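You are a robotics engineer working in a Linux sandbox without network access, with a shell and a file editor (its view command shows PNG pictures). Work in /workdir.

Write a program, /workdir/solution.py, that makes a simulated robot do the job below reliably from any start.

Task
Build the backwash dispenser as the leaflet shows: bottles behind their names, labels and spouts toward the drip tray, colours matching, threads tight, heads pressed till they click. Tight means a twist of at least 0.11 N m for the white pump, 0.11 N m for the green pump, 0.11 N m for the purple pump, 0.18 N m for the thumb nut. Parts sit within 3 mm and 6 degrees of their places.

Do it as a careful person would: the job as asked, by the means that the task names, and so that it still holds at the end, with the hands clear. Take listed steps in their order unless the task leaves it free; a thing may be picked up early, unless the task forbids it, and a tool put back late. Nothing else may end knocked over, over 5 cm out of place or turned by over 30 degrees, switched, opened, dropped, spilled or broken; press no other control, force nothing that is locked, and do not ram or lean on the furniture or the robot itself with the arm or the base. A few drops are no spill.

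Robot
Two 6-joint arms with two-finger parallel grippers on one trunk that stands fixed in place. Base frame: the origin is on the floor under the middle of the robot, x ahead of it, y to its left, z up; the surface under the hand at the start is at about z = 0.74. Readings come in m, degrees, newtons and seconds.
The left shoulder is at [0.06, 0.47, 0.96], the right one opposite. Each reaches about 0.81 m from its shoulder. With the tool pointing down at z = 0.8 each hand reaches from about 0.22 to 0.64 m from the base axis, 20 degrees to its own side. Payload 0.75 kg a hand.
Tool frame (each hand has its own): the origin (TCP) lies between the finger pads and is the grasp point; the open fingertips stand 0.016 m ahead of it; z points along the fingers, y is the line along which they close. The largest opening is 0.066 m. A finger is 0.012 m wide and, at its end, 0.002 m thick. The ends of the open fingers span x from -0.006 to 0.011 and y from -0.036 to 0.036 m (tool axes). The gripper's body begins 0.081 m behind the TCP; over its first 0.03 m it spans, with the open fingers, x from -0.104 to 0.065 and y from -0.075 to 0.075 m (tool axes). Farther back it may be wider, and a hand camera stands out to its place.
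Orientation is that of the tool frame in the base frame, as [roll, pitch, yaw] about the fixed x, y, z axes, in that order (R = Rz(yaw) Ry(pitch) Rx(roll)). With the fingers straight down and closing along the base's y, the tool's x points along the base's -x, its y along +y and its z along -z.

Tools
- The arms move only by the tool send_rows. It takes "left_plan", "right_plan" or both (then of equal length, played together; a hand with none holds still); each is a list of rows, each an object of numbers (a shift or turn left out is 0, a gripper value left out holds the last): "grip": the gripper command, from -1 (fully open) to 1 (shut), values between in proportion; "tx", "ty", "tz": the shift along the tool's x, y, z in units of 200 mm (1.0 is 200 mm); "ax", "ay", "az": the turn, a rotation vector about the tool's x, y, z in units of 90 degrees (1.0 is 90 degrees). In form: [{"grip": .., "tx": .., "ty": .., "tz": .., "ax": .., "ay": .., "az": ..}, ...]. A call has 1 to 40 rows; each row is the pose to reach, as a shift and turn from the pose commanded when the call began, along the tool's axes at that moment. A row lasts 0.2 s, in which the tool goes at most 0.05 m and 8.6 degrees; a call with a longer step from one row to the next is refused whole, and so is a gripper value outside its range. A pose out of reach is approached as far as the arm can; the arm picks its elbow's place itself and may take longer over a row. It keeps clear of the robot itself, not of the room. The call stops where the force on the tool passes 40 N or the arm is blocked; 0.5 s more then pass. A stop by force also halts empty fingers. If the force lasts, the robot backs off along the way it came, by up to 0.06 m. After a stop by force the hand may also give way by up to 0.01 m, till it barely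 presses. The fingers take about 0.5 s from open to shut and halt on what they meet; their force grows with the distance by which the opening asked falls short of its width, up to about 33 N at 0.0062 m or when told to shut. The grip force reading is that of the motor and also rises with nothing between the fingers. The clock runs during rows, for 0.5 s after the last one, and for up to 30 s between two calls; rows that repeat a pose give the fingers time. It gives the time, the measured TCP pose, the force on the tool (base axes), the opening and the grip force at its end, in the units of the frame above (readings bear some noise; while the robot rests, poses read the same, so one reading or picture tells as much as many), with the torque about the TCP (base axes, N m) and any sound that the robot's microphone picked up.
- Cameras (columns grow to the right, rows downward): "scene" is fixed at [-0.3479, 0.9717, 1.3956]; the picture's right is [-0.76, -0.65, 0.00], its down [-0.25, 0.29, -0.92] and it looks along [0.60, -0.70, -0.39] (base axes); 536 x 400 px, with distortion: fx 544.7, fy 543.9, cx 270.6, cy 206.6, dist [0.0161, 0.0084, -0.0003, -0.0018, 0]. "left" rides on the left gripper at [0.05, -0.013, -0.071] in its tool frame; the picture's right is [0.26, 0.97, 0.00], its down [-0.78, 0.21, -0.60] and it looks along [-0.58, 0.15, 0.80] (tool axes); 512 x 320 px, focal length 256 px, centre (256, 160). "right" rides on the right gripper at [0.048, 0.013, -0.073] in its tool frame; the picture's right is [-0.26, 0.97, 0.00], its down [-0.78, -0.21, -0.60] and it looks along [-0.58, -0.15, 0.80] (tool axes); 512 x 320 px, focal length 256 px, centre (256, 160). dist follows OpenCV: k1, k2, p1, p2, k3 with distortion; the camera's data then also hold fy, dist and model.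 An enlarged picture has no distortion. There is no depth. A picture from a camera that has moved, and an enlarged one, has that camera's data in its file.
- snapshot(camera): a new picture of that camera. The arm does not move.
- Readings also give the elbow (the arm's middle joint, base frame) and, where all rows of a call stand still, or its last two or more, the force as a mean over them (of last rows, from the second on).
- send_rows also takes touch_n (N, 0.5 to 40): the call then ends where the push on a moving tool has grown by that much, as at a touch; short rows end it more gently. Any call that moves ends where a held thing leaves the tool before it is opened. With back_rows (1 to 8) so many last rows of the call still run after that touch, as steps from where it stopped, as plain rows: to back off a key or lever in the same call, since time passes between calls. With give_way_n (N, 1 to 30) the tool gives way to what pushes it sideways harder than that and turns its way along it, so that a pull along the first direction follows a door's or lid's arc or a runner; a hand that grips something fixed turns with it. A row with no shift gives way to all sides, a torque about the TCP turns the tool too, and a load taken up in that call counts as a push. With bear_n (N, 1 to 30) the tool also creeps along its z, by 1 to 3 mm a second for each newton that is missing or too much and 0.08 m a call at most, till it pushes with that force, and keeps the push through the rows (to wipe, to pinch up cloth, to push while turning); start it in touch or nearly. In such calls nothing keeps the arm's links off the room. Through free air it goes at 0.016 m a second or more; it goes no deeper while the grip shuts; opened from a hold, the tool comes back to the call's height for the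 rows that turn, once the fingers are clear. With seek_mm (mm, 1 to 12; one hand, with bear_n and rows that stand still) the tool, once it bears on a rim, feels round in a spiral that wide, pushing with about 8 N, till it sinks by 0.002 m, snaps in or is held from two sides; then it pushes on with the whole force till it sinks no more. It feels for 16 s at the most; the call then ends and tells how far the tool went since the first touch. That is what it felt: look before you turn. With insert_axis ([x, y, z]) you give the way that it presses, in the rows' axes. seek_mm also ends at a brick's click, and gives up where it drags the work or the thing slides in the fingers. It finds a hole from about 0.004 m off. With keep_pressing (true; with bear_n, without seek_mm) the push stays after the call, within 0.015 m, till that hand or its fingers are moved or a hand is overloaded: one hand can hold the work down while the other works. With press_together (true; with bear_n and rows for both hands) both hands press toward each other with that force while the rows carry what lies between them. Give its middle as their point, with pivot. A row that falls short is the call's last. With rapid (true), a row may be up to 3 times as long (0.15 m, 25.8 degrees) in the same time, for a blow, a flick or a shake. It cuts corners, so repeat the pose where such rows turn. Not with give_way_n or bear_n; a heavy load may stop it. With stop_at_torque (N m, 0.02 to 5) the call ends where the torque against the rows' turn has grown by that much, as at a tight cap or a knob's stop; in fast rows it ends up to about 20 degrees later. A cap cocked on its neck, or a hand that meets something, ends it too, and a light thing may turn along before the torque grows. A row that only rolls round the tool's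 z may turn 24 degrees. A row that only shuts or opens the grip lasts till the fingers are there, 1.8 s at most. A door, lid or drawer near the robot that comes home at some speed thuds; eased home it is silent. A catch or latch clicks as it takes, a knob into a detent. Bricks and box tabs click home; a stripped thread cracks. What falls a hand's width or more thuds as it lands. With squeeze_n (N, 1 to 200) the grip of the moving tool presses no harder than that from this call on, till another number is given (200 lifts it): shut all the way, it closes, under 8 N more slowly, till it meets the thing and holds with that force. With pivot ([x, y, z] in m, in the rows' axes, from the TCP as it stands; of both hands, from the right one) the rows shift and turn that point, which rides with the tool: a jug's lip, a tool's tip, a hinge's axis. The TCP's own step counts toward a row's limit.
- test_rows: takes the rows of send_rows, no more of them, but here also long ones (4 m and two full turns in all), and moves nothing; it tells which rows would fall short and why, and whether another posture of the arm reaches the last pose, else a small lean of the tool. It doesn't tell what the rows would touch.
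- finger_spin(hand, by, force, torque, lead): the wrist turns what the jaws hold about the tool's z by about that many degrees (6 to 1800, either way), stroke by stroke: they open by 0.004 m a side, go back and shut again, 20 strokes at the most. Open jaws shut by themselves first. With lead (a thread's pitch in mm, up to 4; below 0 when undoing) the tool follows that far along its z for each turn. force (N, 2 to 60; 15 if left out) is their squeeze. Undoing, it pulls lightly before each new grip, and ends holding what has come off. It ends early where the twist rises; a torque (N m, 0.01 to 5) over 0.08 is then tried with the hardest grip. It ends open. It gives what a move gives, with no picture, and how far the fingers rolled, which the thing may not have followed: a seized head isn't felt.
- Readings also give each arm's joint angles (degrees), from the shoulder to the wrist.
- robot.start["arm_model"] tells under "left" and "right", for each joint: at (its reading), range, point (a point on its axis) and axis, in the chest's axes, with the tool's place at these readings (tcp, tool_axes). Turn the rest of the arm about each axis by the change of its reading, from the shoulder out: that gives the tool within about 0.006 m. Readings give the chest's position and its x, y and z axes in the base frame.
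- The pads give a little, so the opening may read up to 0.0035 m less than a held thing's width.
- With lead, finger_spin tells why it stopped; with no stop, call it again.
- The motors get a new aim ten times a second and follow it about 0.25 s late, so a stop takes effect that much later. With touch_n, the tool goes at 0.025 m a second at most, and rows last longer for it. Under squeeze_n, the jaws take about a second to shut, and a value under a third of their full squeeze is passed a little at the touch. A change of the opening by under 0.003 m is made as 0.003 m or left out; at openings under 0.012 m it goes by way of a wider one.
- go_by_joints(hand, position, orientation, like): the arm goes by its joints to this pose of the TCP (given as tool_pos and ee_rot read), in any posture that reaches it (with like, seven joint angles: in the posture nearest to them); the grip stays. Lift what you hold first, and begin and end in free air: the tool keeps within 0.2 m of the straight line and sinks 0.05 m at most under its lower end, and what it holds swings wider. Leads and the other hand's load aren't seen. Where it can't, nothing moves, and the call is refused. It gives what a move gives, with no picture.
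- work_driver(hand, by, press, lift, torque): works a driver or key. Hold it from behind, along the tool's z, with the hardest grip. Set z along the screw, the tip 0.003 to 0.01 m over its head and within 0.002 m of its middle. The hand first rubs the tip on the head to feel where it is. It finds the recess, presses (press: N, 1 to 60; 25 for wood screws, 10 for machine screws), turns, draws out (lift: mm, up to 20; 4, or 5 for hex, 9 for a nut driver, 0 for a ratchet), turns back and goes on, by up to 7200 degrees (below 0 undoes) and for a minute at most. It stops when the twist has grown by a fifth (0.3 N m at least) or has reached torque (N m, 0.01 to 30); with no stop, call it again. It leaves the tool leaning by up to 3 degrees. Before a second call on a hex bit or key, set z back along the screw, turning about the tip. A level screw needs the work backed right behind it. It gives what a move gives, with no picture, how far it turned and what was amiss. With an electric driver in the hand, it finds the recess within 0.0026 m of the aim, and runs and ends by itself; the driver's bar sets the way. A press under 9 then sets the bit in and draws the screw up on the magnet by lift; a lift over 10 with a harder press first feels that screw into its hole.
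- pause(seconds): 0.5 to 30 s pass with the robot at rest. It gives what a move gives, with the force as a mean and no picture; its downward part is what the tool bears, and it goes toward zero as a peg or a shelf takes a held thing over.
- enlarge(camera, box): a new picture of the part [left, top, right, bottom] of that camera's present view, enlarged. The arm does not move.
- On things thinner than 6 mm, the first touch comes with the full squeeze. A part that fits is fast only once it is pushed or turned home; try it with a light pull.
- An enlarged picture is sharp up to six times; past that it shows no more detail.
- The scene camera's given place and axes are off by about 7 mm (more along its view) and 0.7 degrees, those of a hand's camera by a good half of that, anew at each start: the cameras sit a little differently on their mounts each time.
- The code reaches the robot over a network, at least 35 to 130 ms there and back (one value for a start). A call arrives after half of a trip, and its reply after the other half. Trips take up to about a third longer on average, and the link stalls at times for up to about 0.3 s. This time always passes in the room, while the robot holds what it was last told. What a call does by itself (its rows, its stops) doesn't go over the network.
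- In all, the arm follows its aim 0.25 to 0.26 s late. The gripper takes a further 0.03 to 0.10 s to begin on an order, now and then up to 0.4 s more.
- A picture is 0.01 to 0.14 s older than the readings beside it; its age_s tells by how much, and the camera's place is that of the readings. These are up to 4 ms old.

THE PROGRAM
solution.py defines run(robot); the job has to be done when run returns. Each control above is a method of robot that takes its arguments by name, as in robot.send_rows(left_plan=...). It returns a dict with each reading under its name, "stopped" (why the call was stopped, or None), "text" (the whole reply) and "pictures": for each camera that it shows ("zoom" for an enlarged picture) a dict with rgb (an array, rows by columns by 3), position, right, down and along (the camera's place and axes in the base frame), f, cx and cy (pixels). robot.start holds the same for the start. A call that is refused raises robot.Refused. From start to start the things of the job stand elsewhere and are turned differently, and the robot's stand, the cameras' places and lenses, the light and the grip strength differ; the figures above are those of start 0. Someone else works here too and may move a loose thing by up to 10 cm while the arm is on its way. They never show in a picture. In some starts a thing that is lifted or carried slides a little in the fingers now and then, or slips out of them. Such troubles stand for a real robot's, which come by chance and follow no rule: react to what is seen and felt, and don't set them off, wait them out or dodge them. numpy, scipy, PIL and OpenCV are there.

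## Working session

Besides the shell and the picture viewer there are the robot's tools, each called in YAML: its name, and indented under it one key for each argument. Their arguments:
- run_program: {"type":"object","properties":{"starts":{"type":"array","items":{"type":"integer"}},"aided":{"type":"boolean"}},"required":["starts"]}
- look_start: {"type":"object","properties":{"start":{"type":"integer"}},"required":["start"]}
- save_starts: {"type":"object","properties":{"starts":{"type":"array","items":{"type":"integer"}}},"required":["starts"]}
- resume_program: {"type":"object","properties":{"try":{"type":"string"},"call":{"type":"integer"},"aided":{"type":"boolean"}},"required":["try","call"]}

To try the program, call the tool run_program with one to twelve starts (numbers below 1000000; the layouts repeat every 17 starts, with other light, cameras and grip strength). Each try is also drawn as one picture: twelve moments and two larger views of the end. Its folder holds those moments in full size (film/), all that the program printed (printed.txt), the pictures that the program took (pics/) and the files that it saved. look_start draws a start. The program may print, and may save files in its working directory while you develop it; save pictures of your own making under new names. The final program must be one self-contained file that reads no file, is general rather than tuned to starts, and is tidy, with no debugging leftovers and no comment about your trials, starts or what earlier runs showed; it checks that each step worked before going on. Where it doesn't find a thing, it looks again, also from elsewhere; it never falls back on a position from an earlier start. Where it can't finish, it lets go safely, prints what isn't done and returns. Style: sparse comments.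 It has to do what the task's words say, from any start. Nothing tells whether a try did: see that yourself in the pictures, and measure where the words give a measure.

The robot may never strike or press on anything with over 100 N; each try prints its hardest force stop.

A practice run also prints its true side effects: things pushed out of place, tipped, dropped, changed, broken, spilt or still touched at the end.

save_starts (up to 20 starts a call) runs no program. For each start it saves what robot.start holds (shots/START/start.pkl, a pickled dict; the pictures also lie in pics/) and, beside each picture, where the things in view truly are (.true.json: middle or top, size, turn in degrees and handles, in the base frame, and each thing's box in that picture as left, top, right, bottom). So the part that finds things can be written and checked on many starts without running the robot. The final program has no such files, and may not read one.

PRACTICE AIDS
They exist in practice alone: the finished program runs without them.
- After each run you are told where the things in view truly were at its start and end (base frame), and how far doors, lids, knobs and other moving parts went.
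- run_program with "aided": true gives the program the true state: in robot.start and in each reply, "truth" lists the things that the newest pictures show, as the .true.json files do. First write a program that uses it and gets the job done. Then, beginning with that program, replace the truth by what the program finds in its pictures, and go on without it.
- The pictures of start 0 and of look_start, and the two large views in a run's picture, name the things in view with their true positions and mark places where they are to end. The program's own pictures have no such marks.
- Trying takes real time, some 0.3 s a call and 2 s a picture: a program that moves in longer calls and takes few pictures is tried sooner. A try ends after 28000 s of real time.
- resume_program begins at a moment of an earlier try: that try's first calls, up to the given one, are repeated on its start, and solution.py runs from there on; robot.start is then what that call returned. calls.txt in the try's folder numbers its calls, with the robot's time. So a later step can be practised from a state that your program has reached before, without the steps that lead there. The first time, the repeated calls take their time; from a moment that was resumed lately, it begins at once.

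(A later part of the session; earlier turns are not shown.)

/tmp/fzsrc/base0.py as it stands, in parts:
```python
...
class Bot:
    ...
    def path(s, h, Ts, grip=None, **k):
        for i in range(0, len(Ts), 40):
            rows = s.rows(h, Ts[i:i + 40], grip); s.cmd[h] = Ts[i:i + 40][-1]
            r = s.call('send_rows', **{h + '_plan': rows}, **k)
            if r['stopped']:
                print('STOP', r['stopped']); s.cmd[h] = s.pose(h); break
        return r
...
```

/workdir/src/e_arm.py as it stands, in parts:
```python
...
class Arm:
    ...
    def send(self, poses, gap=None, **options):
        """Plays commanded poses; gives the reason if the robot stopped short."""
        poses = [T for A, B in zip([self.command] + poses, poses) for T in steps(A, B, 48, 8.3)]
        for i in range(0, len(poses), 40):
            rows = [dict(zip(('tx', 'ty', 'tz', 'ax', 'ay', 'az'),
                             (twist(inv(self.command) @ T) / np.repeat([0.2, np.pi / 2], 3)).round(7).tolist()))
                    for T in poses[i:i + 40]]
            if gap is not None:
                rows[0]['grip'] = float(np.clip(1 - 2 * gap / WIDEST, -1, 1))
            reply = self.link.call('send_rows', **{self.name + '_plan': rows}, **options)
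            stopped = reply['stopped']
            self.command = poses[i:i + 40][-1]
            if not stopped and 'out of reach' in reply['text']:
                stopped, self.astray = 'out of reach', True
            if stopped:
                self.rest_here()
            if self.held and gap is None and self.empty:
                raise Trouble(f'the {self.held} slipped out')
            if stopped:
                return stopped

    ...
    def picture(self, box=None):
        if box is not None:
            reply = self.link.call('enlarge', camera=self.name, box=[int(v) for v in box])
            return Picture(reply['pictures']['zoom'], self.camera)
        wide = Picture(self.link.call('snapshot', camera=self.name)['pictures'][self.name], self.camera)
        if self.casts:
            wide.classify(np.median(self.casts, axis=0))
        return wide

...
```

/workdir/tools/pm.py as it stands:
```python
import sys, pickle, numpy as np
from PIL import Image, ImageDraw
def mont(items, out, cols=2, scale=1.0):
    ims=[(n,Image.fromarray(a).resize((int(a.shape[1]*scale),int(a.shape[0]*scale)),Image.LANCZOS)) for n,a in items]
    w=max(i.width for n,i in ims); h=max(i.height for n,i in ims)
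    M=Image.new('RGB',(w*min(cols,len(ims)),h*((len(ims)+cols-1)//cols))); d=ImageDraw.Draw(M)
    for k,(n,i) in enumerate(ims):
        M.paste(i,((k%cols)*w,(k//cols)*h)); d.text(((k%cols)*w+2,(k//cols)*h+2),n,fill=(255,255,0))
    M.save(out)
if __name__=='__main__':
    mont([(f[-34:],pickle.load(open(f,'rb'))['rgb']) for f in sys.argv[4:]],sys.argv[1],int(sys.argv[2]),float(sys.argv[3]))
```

run_program:
  starts: [210,211,212,213,214,215,216,217,218,219]

```text
start 210: the program ran to its end; ended at 2393 s after 1620 calls; force stops 0; side effects: none; picture: runs/050_start210/film.png
truly, at the start (base frame, m): shampoo refill bottle middle [0.397, 0.31, 0.802], turned -16.0 degrees; conditioner refill bottle middle [0.382, 0.476, 0.802], turned -67.0 degrees; toner refill bottle middle [0.386, 0.165, 0.802], turned -58.0 degrees; locking bar middle [0.523, 0.305, 0.758], turned -93.0 degrees; drip tray middle [0.302, -0.173, 0.749], turned -93.0 degrees; drip grid middle [0.277, 0.076, 0.755], turned 101.0 degrees; white pump middle [0.704, -0.206, 0.752], turned 103.0 degrees; white pump head middle [0.412, -0.359, 0.749], turned -86.0 degrees; green pump middle [0.533, -0.29, 0.759], turned 87.0 degrees; green pump head middle [0.409, -0.41, 0.749], turned -90.0 degrees; purple pump middle [0.331, -0.396, 0.755], turned 116.0 degrees; purple pump head middle [0.386, -0.288, 0.749], turned -25.0 degrees; thumb nut middle [0.284, -0.423, 0.748], turned 30.0 degrees; thumb nut middle [0.368, -0.081, 0.748], turned 38.0 degrees; dispenser stand middle [0.484, -0.035, 0.804], turned -89.0 degrees; pump holder middle [0.497, -0.334, 0.796], turned -89.0 degrees
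truly, at the end (base frame, m): shampoo refill bottle middle [0.518, 0.035, 0.814], turned -90.0 degrees; conditioner refill bottle middle [0.52, -0.035, 0.814], turned -90.0 degrees; toner refill bottle middle [0.521, -0.106, 0.814], turned -89.0 degrees; locking bar middle [0.52, -0.036, 0.852], turned -89.0 degrees; drip tray middle [0.458, -0.036, 0.761], turned -89.0 degrees; drip grid middle [0.457, -0.035, 0.771], turned 91.0 degrees; white pump middle [0.518, 0.035, 0.833], turned 162.0 degrees; white pump head middle [0.501, 0.035, 0.901], turned -88.0 degrees; green pump middle [0.52, -0.035, 0.833], turned -179.0 degrees; green pump head middle [0.503, -0.035, 0.902], turned -89.0 degrees; purple pump middle [0.521, -0.106, 0.833], turned 171.0 degrees; purple pump head middle [0.504, -0.106, 0.901], turned -88.0 degrees; thumb nut middle [0.522, -0.163, 0.864], turned 117.0 degrees; thumb nut middle [0.516, 0.093, 0.864], turned 66.0 degrees; pump holder middle [0.497, -0.334, 0.796], turned -89.0 degrees; bar rest middle [0.522, 0.305, 0.747], turned -93.0 degrees
Trouble: the tray does not go in.

start 211: the program ran to its end; ended at 1887 s after 1446 calls; force stops 0; side effects: none; picture: runs/050_start211/film.png
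truly, at the start (base frame, m): shampoo refill bottle middle [0.472, 0.359, 0.802], turned -94.0 degrees; conditioner refill bottle middle [0.458, 0.473, 0.802], turned 22.0 degrees; toner refill bottle middle [0.5, 0.222, 0.802], turned 165.0 degrees; locking bar middle [0.594, 0.351, 0.758], turned -91.0 degrees; drip tray middle [0.351, -0.156, 0.749], turned -72.0 degrees; drip grid middle [0.358, 0.304, 0.755], turned -101.0 degrees; white pump middle [0.292, -0.336, 0.755], turned 98.0 degrees; white pump head middle [0.372, -0.308, 0.749], turned -72.0 degrees; green pump middle [0.294, -0.016, 0.751], turned -40.0 degrees; green pump head middle [0.406, -0.491, 0.749], turned 61.0 degrees; purple pump middle [0.695, -0.298, 0.752], turned -53.0 degrees; purple pump head middle [0.473, -0.268, 0.749], turned -26.0 degrees; thumb nut middle [0.375, -0.017, 0.748], turned 152.0 degrees; thumb nut middle [0.446, -0.412, 0.748], turned -159.0 degrees; dispenser stand middle [0.532, 0.004, 0.804], turned -91.0 degrees; pump holder middle [0.598, -0.318, 0.796], turned -90.0 degrees
truly, at the end (base frame, m): shampoo refill bottle middle [0.472, 0.359, 0.802], turned -94.0 degrees; conditioner refill bottle middle [0.458, 0.473, 0.802], turned 22.0 degrees; toner refill bottle middle [0.5, 0.222, 0.802], turned 165.0 degrees; locking bar middle [0.594, 0.351, 0.758], turned -91.0 degrees; drip tray middle [0.42, 0.071, 0.76], turned 177.0 degrees; drip grid middle [0.505, 0.0, 0.779], turned -91.0 degrees; white pump middle [0.292, -0.336, 0.755], turned 98.0 degrees; white pump head middle [0.372, -0.308, 0.749], turned -72.0 degrees; green pump middle [0.289, -0.024, 0.752], turned -20.0 degrees; green pump head middle [0.406, -0.491, 0.749], turned 61.0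 degrees; purple pump middle [0.695, -0.298, 0.752], turned -53.0 degrees; purple pump head middle [0.473, -0.268, 0.749], turned -26.0 degrees; thumb nut middle [0.365, -0.021, 0.748], turned 156.0 degrees; thumb nut middle [0.446, -0.412, 0.748], turned -159.0 degrees
Trouble: the left arm cannot get there.
Trouble: the grid slipped out.
Trouble: the grid does not go in.
Trouble: the grid does not go in.
Trouble: the grid does not go in.
Trouble: the grid does not go in.
Trouble: the grid does not sit right.
Trouble: the grid does not sit right.
Not done: fitting the grid, and the steps after it.

start 212: the program ran to its end; ended at 2394 s after 1534 calls; force stops 0; side effects: none; picture: runs/050_start212/film.png
truly, at the start (base frame, m): shampoo refill bottle middle [0.452, 0.376, 0.802], turned -66.0 degrees; conditioner refill bottle middle [0.421, 0.538, 0.802], turned 76.0 degrees; toner refill bottle middle [0.447, 0.287, 0.802], turned -64.0 degrees; locking bar middle [0.539, 0.395, 0.758], turned -78.0 degrees; drip tray middle [0.405, -0.057, 0.749], turned -61.0 degrees; drip grid middle [0.326, 0.384, 0.755], turned -65.0 degrees; white pump middle [0.422, -0.133, 0.762], turned -151.0 degrees; white pump head middle [0.553, -0.261, 0.749], turned -81.0 degrees; green pump middle [0.497, -0.377, 0.752], turned 156.0 degrees; green pump head middle [0.507, -0.326, 0.749], turned -83.0 degrees; purple pump middle [0.679, -0.058, 0.752], turned 52.0 degrees; purple pump head middle [0.464, -0.201, 0.749], turned -82.0 degrees; thumb nut middle [0.38, -0.293, 0.748], turned -72.0 degrees; thumb nut middle [0.437, -0.267, 0.748], turned 29.0 degrees; dispenser stand middle [0.545, 0.077, 0.804], turned -84.0 degrees; bar rest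 middle [0.539, 0.395, 0.747], turned -78.0 degrees
truly, at the end (base frame, m): shampoo refill bottle middle [0.573, 0.15, 0.814], turned -85.0 degrees; conditioner refill bottle middle [0.58, 0.081, 0.814], turned -84.0 degrees; toner refill bottle middle [0.589, 0.011, 0.814], turned -85.0 degrees; locking bar middle [0.581, 0.079, 0.852], turned -84.0 degrees; drip tray middle [0.521, 0.073, 0.761], turned -84.0 degrees; drip grid middle [0.522, 0.072, 0.771], turned 96.0 degrees; white pump middle [0.573, 0.15, 0.833], turned -174.0 degrees; white pump head middle [0.557, 0.148, 0.901], turned -85.0 degrees; green pump middle [0.58, 0.081, 0.833], turned 165.0 degrees; green pump head middle [0.564, 0.079, 0.901], turned -84.0 degrees; purple pump middle [0.589, 0.011, 0.833], turned -164.0 degrees; purple pump head middle [0.572, 0.009, 0.901], turned -85.0 degrees; thumb nut middle [0.595, -0.047, 0.864], turned -36.0 degrees; thumb nut middle [0.567, 0.208, 0.864], turned 20.0 degrees; bar rest middle [0.539, 0.395, 0.747], turned -78.0 degrees

start 213: the program ran to its end; ended at 2340 s after 1459 calls; force stops 0; side effects: none; picture: runs/050_start213/film.png
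truly, at the start (base frame, m): shampoo refill bottle middle [0.483, 0.363, 0.802], turned -84.0 degrees; conditioner refill bottle middle [0.483, 0.546, 0.802], turned -23.0 degrees; toner refill bottle middle [0.48, 0.273, 0.802], turned -72.0 degrees; locking bar middle [0.614, 0.373, 0.758], turned -92.0 degrees; drip tray middle [0.367, -0.073, 0.749], turned -92.0 degrees; drip grid middle [0.377, 0.164, 0.755], turned -104.0 degrees; white pump middle [0.412, -0.337, 0.755], turned 114.0 degrees; white pump head middle [0.475, -0.251, 0.749], turned -77.0 degrees; green pump middle [0.294, -0.184, 0.749], turned -144.0 degrees; green pump head middle [0.475, -0.337, 0.749], turned 168.0 degrees; purple pump middle [0.63, -0.149, 0.759], turned 85.0 degrees; purple pump head middle [0.507, -0.153, 0.749], turned 84.0 degrees; thumb nut middle [0.372, -0.38, 0.748], turned 178.0 degrees; thumb nut middle [0.314, -0.406, 0.748], turned 28.0 degrees; pump holder middle [0.591, -0.251, 0.796], turned -92.0 degrees; dispenser stand middle [0.546, 0.051, 0.804], turned -92.0 degrees
truly, at the end (base frame, m): shampoo refill bottle middle [0.534, 0.134, 0.814], turned -80.0 degrees; conditioner refill bottle middle [0.549, 0.066, 0.814], turned -79.0 degrees; toner refill bottle middle [0.563, -0.002, 0.814], turned -79.0 degrees; locking bar middle [0.549, 0.065, 0.852], turned -79.0 degrees; drip tray middle [0.489, 0.053, 0.761], turned -78.0 degrees; drip grid middle [0.49, 0.053, 0.771], turned -78.0 degrees; white pump middle [0.534, 0.134, 0.833], turned -161.0 degrees; white pump head middle [0.518, 0.131, 0.901], turned -78.0 degrees; green pump middle [0.549, 0.066, 0.833], turned -130.0 degrees; green pump head middle [0.532, 0.062, 0.901], turned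 -79.0 degrees; purple pump middle [0.563, -0.002, 0.833], turned -160.0 degrees; purple pump head middle [0.546, -0.006, 0.901], turned -78.0 degrees; thumb nut middle [0.523, 0.191, 0.864], turned -174.0 degrees

start 214: the program ran to its end; ended at 2139 s after 1444 calls; force stops 0; side effects: none; picture: runs/050_start214/film.png
truly, at the start (base frame, m): shampoo refill bottle middle [0.442, 0.318, 0.802], turned -94.0 degrees; conditioner refill bottle middle [0.351, 0.458, 0.802], turned -113.0 degrees; toner refill bottle middle [0.456, 0.237, 0.802], turned -107.0 degrees; locking bar middle [0.579, 0.402, 0.758], turned -98.0 degrees; drip tray middle [0.376, -0.091, 0.749], turned -88.0 degrees; drip grid middle [0.347, 0.221, 0.755], turned -97.0 degrees; white pump middle [0.418, -0.053, 0.76], turned -30.0 degrees; white pump head middle [0.518, -0.235, 0.749], turned -94.0 degrees; green pump middle [0.308, -0.247, 0.755], turned 94.0 degrees; green pump head middle [0.507, -0.338, 0.749], turned 18.0 degrees; purple pump middle [0.708, -0.241, 0.752], turned -57.0 degrees; purple pump head middle [0.494, -0.148, 0.749], turned -93.0 degrees; thumb nut middle [0.43, -0.435, 0.748], turned 90.0 degrees; thumb nut middle [0.429, -0.322, 0.748], turned 100.0 degrees; dispenser stand middle [0.545, 0.046, 0.804], turned -88.0 degrees; bar rest middle [0.579, 0.402, 0.747], turned -98.0 degrees
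truly, at the end (base frame, m): shampoo refill bottle middle [0.578, 0.116, 0.814], turned -90.0 degrees; conditioner refill bottle middle [0.58, 0.046, 0.814], turned -89.0 degrees; toner refill bottle middle [0.582, -0.024, 0.814], turned -89.0 degrees; locking bar middle [0.58, 0.046, 0.852], turned -88.0 degrees; drip tray middle [0.52, 0.045, 0.761], turned -88.0 degrees; drip grid middle [0.52, 0.046, 0.771], turned -88.0 degrees; white pump middle [0.578, 0.116, 0.833], turned 110.0 degrees; white pump head middle [0.561, 0.116, 0.901], turned -88.0 degrees; green pump middle [0.58, 0.046, 0.833], turned -158.0 degrees; green pump head middle [0.564, 0.045, 0.901], turned -88.0 degrees; purple pump middle [0.582, -0.024, 0.833], turned 129.0 degrees; purple pump head middle [0.566, -0.025, 0.901], turned -87.0 degrees; thumb nut middle [0.584, -0.082, 0.864], turned 114.0 degrees; thumb nut middle [0.576, 0.174, 0.864], turned 119.0 degrees

start 215: the program ran to its end; ended at 2518 s after 1635 calls; force stops 0; side effects: none; picture: runs/050_start215/film.png
truly, at the start (base frame, m): shampoo refill bottle middle [0.462, 0.26, 0.802], turned -79.0 degrees; conditioner refill bottle middle [0.384, 0.343, 0.802], turned 122.0 degrees; toner refill bottle middle [0.509, 0.144, 0.802], turned 150.0 degrees; locking bar middle [0.6, 0.298, 0.758], turned -84.0 degrees; drip tray middle [0.427, -0.162, 0.749], turned -76.0 degrees; drip grid middle [0.386, 0.142, 0.755], turned 84.0 degrees; white pump middle [0.748, -0.466, 0.752], turned -116.0 degrees; white pump head middle [0.454, -0.32, 0.749], turned -85.0 degrees; green pump middle [0.348, -0.365, 0.749], turned 137.0 degrees; green pump head middle [0.533, -0.414, 0.749], turned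 79.0 degrees; purple pump middle [0.407, -0.483, 0.759], turned 141.0 degrees; purple pump head middle [0.56, -0.334, 0.749], turned 165.0 degrees; thumb nut middle [0.435, -0.491, 0.748], turned 36.0 degrees; thumb nut middle [0.35, -0.178, 0.748], turned -112.0 degrees; dispenser stand middle [0.572, -0.075, 0.804], turned -87.0 degrees
truly, at the end (base frame, m): shampoo refill bottle middle [0.557, 0.011, 0.814], turned -74.0 degrees; conditioner refill bottle middle [0.576, -0.056, 0.814], turned -75.0 degrees; toner refill bottle middle [0.596, -0.123, 0.814], turned -75.0 degrees; locking bar middle [0.577, -0.055, 0.852], turned -74.0 degrees; drip tray middle [0.518, -0.073, 0.761], turned -74.0 degrees; drip grid middle [0.519, -0.072, 0.771], turned 106.0 degrees; white pump middle [0.557, 0.011, 0.833], turned -165.0 degrees; white pump head middle [0.541, 0.007, 0.902], turned -74.0 degrees; green pump middle [0.576, -0.056, 0.833], turned -145.0 degrees; green pump head middle [0.561, -0.061, 0.901], turned -73.0 degrees; purple pump middle [0.596, -0.123, 0.833], turned -117.0 degrees; purple pump head middle [0.58, -0.128, 0.901], turned -74.0 degrees; thumb nut middle [0.541, 0.067, 0.864], turned 46.0 degrees; thumb nut middle [0.612, -0.179, 0.864], turned -92.0 degrees

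start 216: the program ran to its end; ended at 2575 s after 1642 calls; force stops 0; side effects: none; picture: runs/050_start216/film.png
truly, at the start (base frame, m): shampoo refill bottle middle [0.462, 0.378, 0.802], turned -104.0 degrees; conditioner refill bottle middle [0.516, 0.477, 0.802], turned -122.0 degrees; toner refill bottle middle [0.551, 0.308, 0.802], turned 114.0 degrees; locking bar middle [0.644, 0.402, 0.758], turned -78.0 degrees; drip tray middle [0.429, -0.061, 0.749], turned -68.0 degrees; drip grid middle [0.428, 0.167, 0.755], turned -86.0 degrees; white pump middle [0.381, -0.292, 0.756], turned 6.0 degrees; white pump head middle [0.582, -0.215, 0.749], turned -78.0 degrees; green pump middle [0.408, -0.354, 0.752], turned 37.0 degrees; green pump head middle [0.567, -0.336, 0.749], turned 78.0 degrees; purple pump middle [0.748, -0.24, 0.755], turned 124.0 degrees; purple pump head middle [0.553, -0.123, 0.749], turned -128.0 degrees; thumb nut middle [0.431, -0.204, 0.748], turned 116.0 degrees; thumb nut middle [0.628, -0.262, 0.748], turned 75.0 degrees
truly, at the end (base frame, m): shampoo refill bottle middle [0.578, 0.152, 0.814], turned -86.0 degrees; conditioner refill bottle middle [0.583, 0.082, 0.814], turned -86.0 degrees; toner refill bottle middle [0.589, 0.013, 0.814], turned -86.0 degrees; locking bar middle [0.583, 0.083, 0.852], turned -85.0 degrees; drip tray middle [0.523, 0.077, 0.761], turned -85.0 degrees; drip grid middle [0.524, 0.076, 0.771], turned -85.0 degrees; white pump middle [0.578, 0.152, 0.833], turned -167.0 degrees; white pump head middle [0.561, 0.151, 0.901], turned -85.0 degrees; green pump middle [0.583, 0.082, 0.833], turned 174.0 degrees; green pump head middle [0.567, 0.081, 0.901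], turned -85.0 degrees; purple pump middle [0.589, 0.013, 0.833], turned -167.0 degrees; purple pump head middle [0.573, 0.012, 0.901], turned -84.0 degrees; thumb nut middle [0.573, 0.21, 0.864], turned 115.0 degrees; thumb nut middle [0.594, -0.045, 0.864], turned 111.0 degrees
Trouble: the bar slipped out.

start 217: the program ran to its end; ended at 2607 s after 1780 calls; force stops 0; side effects: none; picture: runs/050_start217/film.png
truly, at the start (base frame, m): shampoo refill bottle middle [0.453, 0.391, 0.802], turned 158.0 degrees; conditioner refill bottle middle [0.353, 0.499, 0.802], turned 16.0 degrees; toner refill bottle middle [0.452, 0.268, 0.802], turned -102.0 degrees; locking bar middle [0.562, 0.413, 0.758], turned -88.0 degrees; drip tray middle [0.355, 0.003, 0.749], turned -83.0 degrees; drip grid middle [0.343, 0.267, 0.755], turned 68.0 degrees; white pump middle [0.62, -0.375, 0.752], turned -100.0 degrees; white pump head middle [0.502, -0.228, 0.749], turned -105.0 degrees; green pump middle [0.335, -0.095, 0.76], turned 162.0 degrees; green pump head middle [0.536, -0.413, 0.749], turned 167.0 degrees; purple pump middle [0.411, -0.102, 0.755], turned -18.0 degrees; purple pump head middle [0.488, -0.165, 0.749], turned -80.0 degrees; thumb nut middle [0.378, -0.237, 0.748], turned -46.0 degrees; thumb nut middle [0.7, -0.139, 0.748], turned -100.0 degrees; pump holder middle [0.6, -0.254, 0.796], turned -79.0 degrees; dispenser stand middle [0.536, 0.069, 0.804], turned -87.0 degrees
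truly, at the end (base frame, m): shampoo refill bottle middle [0.57, 0.14, 0.814], turned -89.0 degrees; conditioner refill bottle middle [0.573, 0.07, 0.814], turned -88.0 degrees; toner refill bottle middle [0.576, 0.001, 0.814], turned -89.0 degrees; locking bar middle [0.573, 0.071, 0.852], turned -88.0 degrees; drip tray middle [0.511, 0.069, 0.761], turned -88.0 degrees; drip grid middle [0.512, 0.068, 0.771], turned 92.0 degrees; white pump middle [0.57, 0.14, 0.833], turned -150.0 degrees; white pump head middle [0.554, 0.14, 0.901], turned -88.0 degrees; green pump middle [0.573, 0.07, 0.833], turned -149.0 degrees; green pump head middle [0.557, 0.069, 0.901], turned -88.0 degrees; purple pump middle [0.576, 0.001, 0.833], turned 40.0 degrees; purple pump head middle [0.559, 0.0, 0.901], turned -87.0 degrees; thumb nut middle [0.578, -0.057, 0.864], turned -36.0 degrees; thumb nut middle [0.567, 0.198, 0.864], turned -114.0 degrees

start 218: the program ran to its end; ended at 2284 s after 1502 calls; force stops 0; side effects: none; picture: runs/050_start218/film.png
truly, at the start (base frame, m): shampoo refill bottle middle [0.449, 0.366, 0.802], turned -69.0 degrees; conditioner refill bottle middle [0.437, 0.468, 0.802], turned -97.0 degrees; toner refill bottle middle [0.479, 0.244, 0.802], turned -99.0 degrees; locking bar middle [0.584, 0.379, 0.758], turned -74.0 degrees; drip tray middle [0.419, -0.142, 0.749], turned -102.0 degrees; drip grid middle [0.34, 0.192, 0.755], turned 118.0 degrees; white pump middle [0.477, -0.366, 0.755], turned 39.0 degrees; white pump head middle [0.543, -0.268, 0.749], turned 44.0 degrees; green pump middle [0.53, -0.455, 0.755], turned -132.0 degrees; green pump head middle [0.577, -0.374, 0.749], turned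 -94.0 degrees; purple pump middle [0.62, -0.455, 0.755], turned -164.0 degrees; purple pump head middle [0.533, -0.174, 0.749], turned 117.0 degrees; thumb nut middle [0.392, -0.392, 0.748], turned 132.0 degrees; thumb nut middle [0.731, -0.295, 0.748], turned 17.0 degrees; pump holder middle [0.652, -0.276, 0.796], turned -84.0 degrees; dispenser stand middle [0.565, 0.016, 0.804], turned -84.0 degrees
truly, at the end (base frame, m): shampoo refill bottle middle [0.559, 0.085, 0.814], turned -85.0 degrees; conditioner refill bottle middle [0.567, 0.016, 0.814], turned -85.0 degrees; toner refill bottle middle [0.574, -0.054, 0.814], turned -85.0 degrees; locking bar middle [0.567, 0.016, 0.852], turned -84.0 degrees; drip tray middle [0.506, 0.01, 0.761], turned -84.0 degrees; drip grid middle [0.507, 0.01, 0.771], turned -84.0 degrees; white pump middle [0.559, 0.085, 0.833], turned -156.0 degrees; white pump head middle [0.543, 0.084, 0.901], turned -84.0 degrees; green pump middle [0.567, 0.016, 0.833], turned -143.0 degrees; green pump head middle [0.55, 0.014, 0.901], turned -83.0 degrees; purple pump middle [0.574, -0.054, 0.833], turned -164.0 degrees; purple pump head middle [0.558, -0.055, 0.901], turned -84.0 degrees; thumb nut middle [0.58, -0.111, 0.864], turned 178.0 degrees; thumb nut middle [0.553, 0.143, 0.864], turned 2.0 degrees

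start 219: the program ran to its end; ended at 2433 s after 1520 calls; force stops 0; side effects: none; picture: runs/050_start219/film.png
truly, at the start (base frame, m): shampoo refill bottle middle [0.579, 0.346, 0.802], turned -178.0 degrees; conditioner refill bottle middle [0.429, 0.374, 0.802], turned -92.0 degrees; toner refill bottle middle [0.556, 0.233, 0.802], turned -98.0 degrees; locking bar middle [0.664, 0.34, 0.758], turned -95.0 degrees; drip tray middle [0.354, -0.126, 0.749], turned 65.0 degrees; drip grid middle [0.354, 0.179, 0.755], turned -116.0 degrees; white pump middle [0.248, -0.345, 0.755], turned 91.0 degrees; white pump head middle [0.433, -0.292, 0.749], turned -64.0 degrees; green pump middle [0.67, -0.33, 0.755], turned -8.0 degrees; green pump head middle [0.422, -0.379, 0.749], turned -82.0 degrees; purple pump middle [0.379, -0.171, 0.767], turned -146.0 degrees; purple pump head middle [0.467, -0.201, 0.749], turned 103.0 degrees; thumb nut middle [0.513, -0.461, 0.748], turned -4.0 degrees; thumb nut middle [0.651, -0.29, 0.748], turned -179.0 degrees; dispenser stand middle [0.525, 0.007, 0.804], turned -95.0 degrees; pump holder middle [0.556, -0.315, 0.796], turned -86.0 degrees
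truly, at the end (base frame, m): shampoo refill bottle middle [0.521, 0.091, 0.814], turned -83.0 degrees; conditioner refill bottle middle [0.531, 0.022, 0.814], turned -83.0 degrees; toner refill bottle middle [0.541, -0.048, 0.814], turned -84.0 degrees; locking bar middle [0.532, 0.021, 0.852], turned -82.0 degrees; drip tray middle [0.471, 0.012, 0.761], turned 98.0 degrees; drip grid middle [0.471, 0.012, 0.771], turned -82.0 degrees; white pump middle [0.521, 0.091, 0.833], turned -134.0 degrees; white pump head middle [0.505, 0.088, 0.901], turned -82.0 degrees; green pump middle [0.531, 0.022, 0.833], turned -176.0 degrees; green pump head middle [0.515, 0.019, 0.901], turned -82.0 degrees; purple pump middle [0.541, -0.048, 0.833], turned -117.0 degrees; purple pump head middle [0.524, -0.05, 0.902], turned -82.0 degrees; thumb nut middle [0.513, 0.148, 0.864], turned -175.0 degrees; pump holder middle [0.555, -0.319, 0.796], turned -87.0 degrees
```

```bash
cd /workdir; ls runs/050_start211 runs/050_start211/film; cat runs/050_start211/printed.txt; cat tools/clean.py; wc -l runs/050_start211/calls.txt; grep -n "left the tool\|thud" runs/050_start211/calls.txt | head
```

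```text
runs/050_start211:
calls.txt
film
film.png
pics
printed.txt
solution.py

runs/050_start211/film:
00_0s.png
01_62s.png
02_116s.png
03_194s.png
04_315s.png
05_437s.png
06_689s.png
07_892s.png
08_1100s.png
09_1353s.png
10_1587s.png
11_1887s.png
Trouble: the left arm cannot get there.
Trouble: the grid slipped out.
Trouble: the grid does not go in.
Trouble: the grid does not go in.
Trouble: the grid does not go in.
Trouble: the grid does not go in.
Trouble: the grid does not sit right.
Trouble: the grid does not sit right.
Not done: fitting the grid, and the steps after it.
"""exec: replays the pictures of a run without harness: w=calibrated(run,start); then w.next_wide()"""
exec(open('/workdir/tools/replay.py').read())
import os, json
def png(f):
    j=json.load(open(f[:-3]+'json')); j['rgb']=cv2.imread(f)[...,::-1]; return j
def calibrated(run,start):
    F=sorted(glob.glob('/workdir/runs/%03d_start%d/pics/*.png'%(run,start)),key=lambda f:int(os.path.basename(f).split('_')[0])); F=F[3:]
    w=Job(FakeRobot(start)); w.F=F; w.k=-1
    def next_wide():
        w.k+=1
        while 'zoom' in F[w.k]: w.k+=1
        p=png(F[w.k]); a=w.arms['right' in F[w.k]]; w.n=os.path.basename(F[w.k])
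        C=frame(Rotation.from_matrix(np.c_[p['right'],p['down'],p['along']]).as_matrix(),p['position'])
        a.q=a.ik(C@inv(a.given)); a.fix=np.zeros(6); a.hand.rel=a.pose(a.q); a.fingers.shape=finger_shape(round(float(a.gap)),.8)
        wide=Picture(p,a.camera); Z=list(itertools.takewhile(lambda f:'zoom' in f,F[w.k+1:]))
        if a.casts: wide.classify(np.median(a.casts,axis=0))
        def enl(wide,X,*_):
            P=[Picture(png(z),a.camera) for z in Z]; P=[p for p in P if p.inside(p.project(X)).mean()>=wide.inside(wide.project(X)).mean()-.03]
            return sorted(P,key=lambda p:-p.f)[:1]
        a.enlarge=enl; return a,wide
    w.next_wide=next_wide; w.go=w.travel=lambda *a:None; w.vantage=lambda arm,*a:(1,arm.q)
    for a in w.arms:
        a.given=a.camera.rel; a.reset=lambda q:None; a.picture=lambda:next_wide()[1]
        a.grip=lambda gap,a=a:setattr(a,'gap',gap-.1); a.update=lambda a=a:setattr(a.hand,'rel',a.pose(a.q))
    w.calibrate(); return w
1446 runs/050_start211/calls.txt
```

View /workdir/runs/050_start213/film.png

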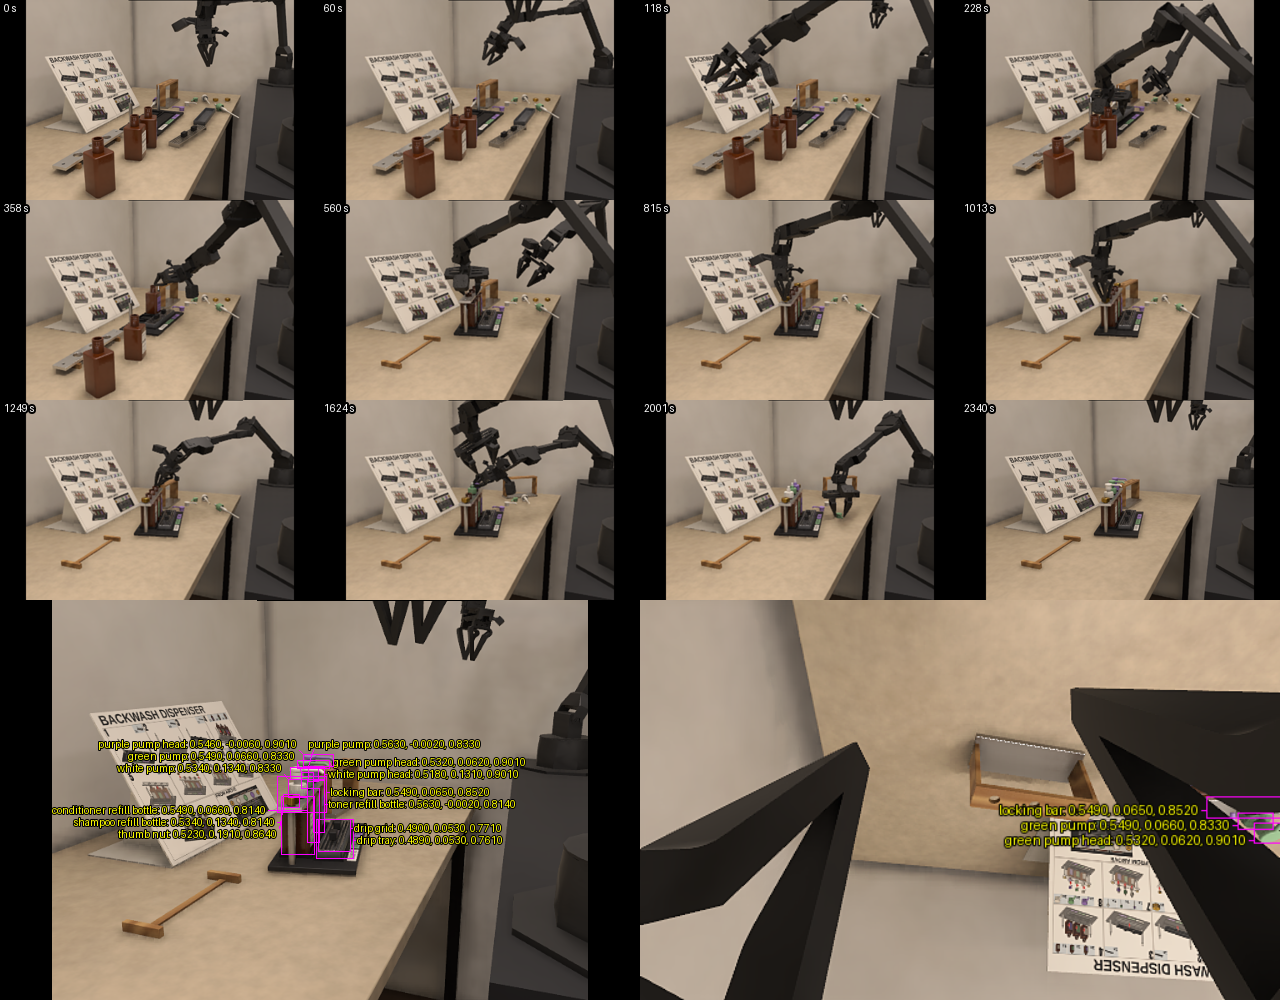

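View /workdir/runs/050_start211/film.png

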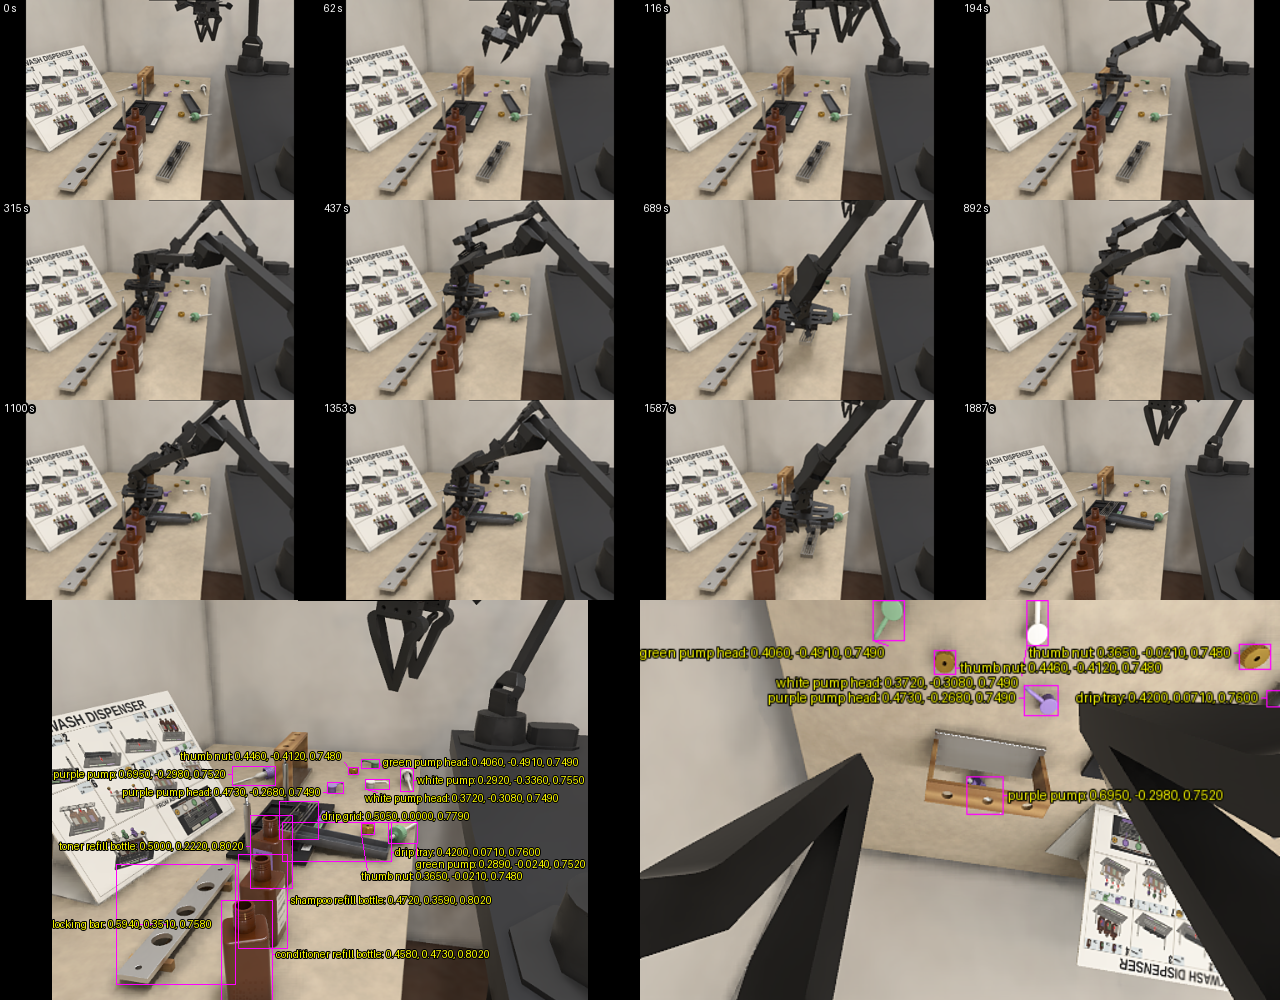

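```bash
cd /workdir && head -3 runs/050_start211/calls.txt; awk 'NR>=175 && NR<=300' runs/050_start211/calls.txt | cut -c1-100 | tr '\n' '|' | sed 's/send_rows/sr/g; s/snapshot/sn/g' | cut -c1-6000; echo; ls runs/050_start211/pics | grep png | sort -n | sed -n '95,175p' | tr '\n' ' '; echo; ls runs/050_start213/pics | grep png | sort -n | tail -40 | tr '\n' ' '; cat tools/v.py
```

```text
1 2.5 s send_rows
2 5.3 s send_rows
3 6.1 s go_by_joints
175 254.2 s sr|176 254.3 s sn|177 259.9 s sr|178 260.0 s sn|179 260.2 s sn|180 260.2 s sn|181 260.3 s enlarge|182 263.9 s sr|183 264.0 s sn|184 264.1 s sn|185 264.2 s enlarge|186 266.0 s sr|187 266.8 s sr|188 267.6 s sr|189 268.4 s sr|190 269.1 s sr|191 269.9 s sr|192 270.7 s sr|193 278.5 s sr|194 279.4 s sr|195 280.2 s sr|196 280.9 s sr|197 281.7 s sr|198 282.5 s sr|199 283.3 s sr|200 284.1 s sr|201 284.9 s sr|202 285.6 s sr|203 293.4 s sr|204 293.5 s sn|205 293.6 s sn|206 293.7 s enlarge|207 298.4 s sr|208 299.6 s sr|209 299.7 s sn|210 299.8 s sn|211 299.9 s enlarge|212 301.9 s sr|213 302.6 s sr|214 303.4 s sr|215 304.2 s sr|216 305.1 s sr|217 305.9 s sr|218 306.9 s sr|219 307.6 s sr|220 308.4 s sr|221 309.2 s sr|222 310.0 s sr|223 310.8 s sr|224 311.5 s sr|225 312.3 s sr|226 313.1 s sr|227 313.9 s sr|228 314.7 s sr|229 315.5 s sr|230 316.2 s sr|231 317.0 s sr|232 317.8 s sr|233 318.6 s sr|234 319.4 s sr|235 320.1 s sr|236 320.9 s sr|237 328.7 s sr|238 329.5 s sr|239 330.3 s sr|240 331.1 s sr|241 331.9 s sr|242 332.6 s sr|243 333.4 s sr|244 334.2 s sr|245 335.0 s sr|246 335.8 s sr|247 336.5 s sr|248 337.3 s sr|249 338.1 s sr|250 338.9 s sr|251 339.7 s sr|252 347.4 s sr|253 347.5 s sn|254 347.6 s sn|255 347.7 s enlarge|256 351.1 s sr|257 353.5 s sr|258 353.6 s sn|259 353.8 s sn|260 353.9 s sn|261 353.9 s enlarge|262 356.2 s sr|263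 356.3 s sn|264 362.1 s sr|265 365.3 s sr|266 365.4 s sn|267 367.6 s sr|268 369.2 s sr|269 370.4 s sr|270 372.6 s sr|271 374.1 s sr|272 376.3 s sr|273 376.4 s sn|274 377.2 s enlarge|275 377.7 s enlarge|276 380.8 s sr|277 380.9 s sn|278 381.0 s enlarge|279 386.5 s sr|280 386.6 s sn|281 388.9 s sr|282 389.0 s sn|283 391.2 s sr|284 392.0 s sr|285 392.8 s sr|286 393.6 s sr|287 394.6 s sr|288 397.4 s sr|289 397.4 s sn|290 410.0 s sr|291 412.0 s sr|292 412.1 s sn|293 415.7 s sr|294 415.8 s sn|295 415.9 s sn|296 416.0 s sn|297 416.1 s enlarge|298 418.9 s sr|299 419.0 s sn|300 419.1 s sn|

197_left.png 200_left.png 202_left.png 204_right.png 205_right.png 206_left.png 207_zoom.png 209_right.png 210_left.png 211_zoom.png 232_right.png 233_left.png 234_zoom.png 238_right.png 239_left.png 240_zoom.png 284_right.png 285_left.png 286_zoom.png 290_right.png 291_right.png 292_left.png 293_zoom.png 295_left.png 298_left.png 306_left.png 307_zoom.png 308_zoom.png 310_left.png 311_zoom.png 313_left.png 315_left.png 323_left.png 327_left.png 329_right.png 330_right.png 331_left.png 332_zoom.png 334_right.png 335_left.png 336_zoom.png 357_right.png 358_left.png 359_zoom.png 362_right.png 363_left.png 364_zoom.png 391_right.png 392_left.png 393_zoom.png 396_right.png 397_right.png 398_left.png 399_zoom.png 401_right.png 402_left.png 403_zoom.png 427_right.png 428_left.png 429_zoom.png 432_right.png 433_left.png 434_zoom.png 457_right.png 458_left.png 459_zoom.png 462_right.png 463_right.png 464_left.png 465_zoom.png 468_right.png 469_left.png 470_zoom.png 505_right.png 506_left.png 507_zoom.png 510_right.png 511_left.png 512_zoom.png 540_right.png 541_left.png 
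1428_left.png 1432_left.png 1434_left.png 1436_right.png 1437_right.png 1438_left.png 1439_zoom.png 1442_right.png 1443_left.png 1444_zoom.png 1465_right.png 1466_left.png 1467_zoom.png 1474_right.png 1475_left.png 1476_zoom.png 1479_right.png 1480_right.png 1482_left.png 1483_left.png 1484_right.png 1485_zoom.png 1488_left.png 1489_left.png 1491_right.png 1492_right.png 1493_left.png 1494_zoom.png 1497_left.png 1498_left.png 1500_right.png 1501_right.png 1502_left.png 1503_zoom.png 1506_right.png 1507_zoom.png 1509_right.png 1511_right.png 1522_right.png 1523_zoom.png import sys,pickle,numpy as np,glob
sys.path.insert(0,'tools')
from pm import mont
g=float(sys.argv[3])
fs=[f for a in sys.argv[4:] for f in sorted(glob.glob(a))]
mont([(f[5:],(255*(pickle.load(open(f,'rb'))['rgb']/255.)**(1/g)).astype(np.uint8)) for f in fs],'tmp/a.png',int(sys.argv[1]),float(sys.argv[2]))
```

```bash
cd /workdir && cat > tools/p.py <<'E'
"""p.py run start cols scale gamma n...: montage of a clean run's pictures"""
import sys,glob,cv2,numpy as np
sys.path.insert(0,'/workdir/tools')
from pm import mont
r,s,c,k,g=sys.argv[1:6]
fs=[f for n in sys.argv[6:] for f in sorted(glob.glob('/workdir/runs/%03d_start%s/pics/%03d_*.png'%(int(r),s,int(n))))]
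mont([(f.split('/')[-1],(255*(cv2.resize(cv2.imread(f),(512,320))[...,::-1]/255.)**(1/float(g))).astype(np.uint8)) for f in fs],'/workdir/tmp/a.png',int(c),float(k))
E
python tools/p.py 50 213 2 1 1.2 1500 1501 1502 1503; cp tmp/a.png tmp/b.png; python tools/p.py 50 211 3 1 1.5 207 209 211 232 234 238 240 284 286 290 293 295 298 306 307
```

```text
(no output)
```

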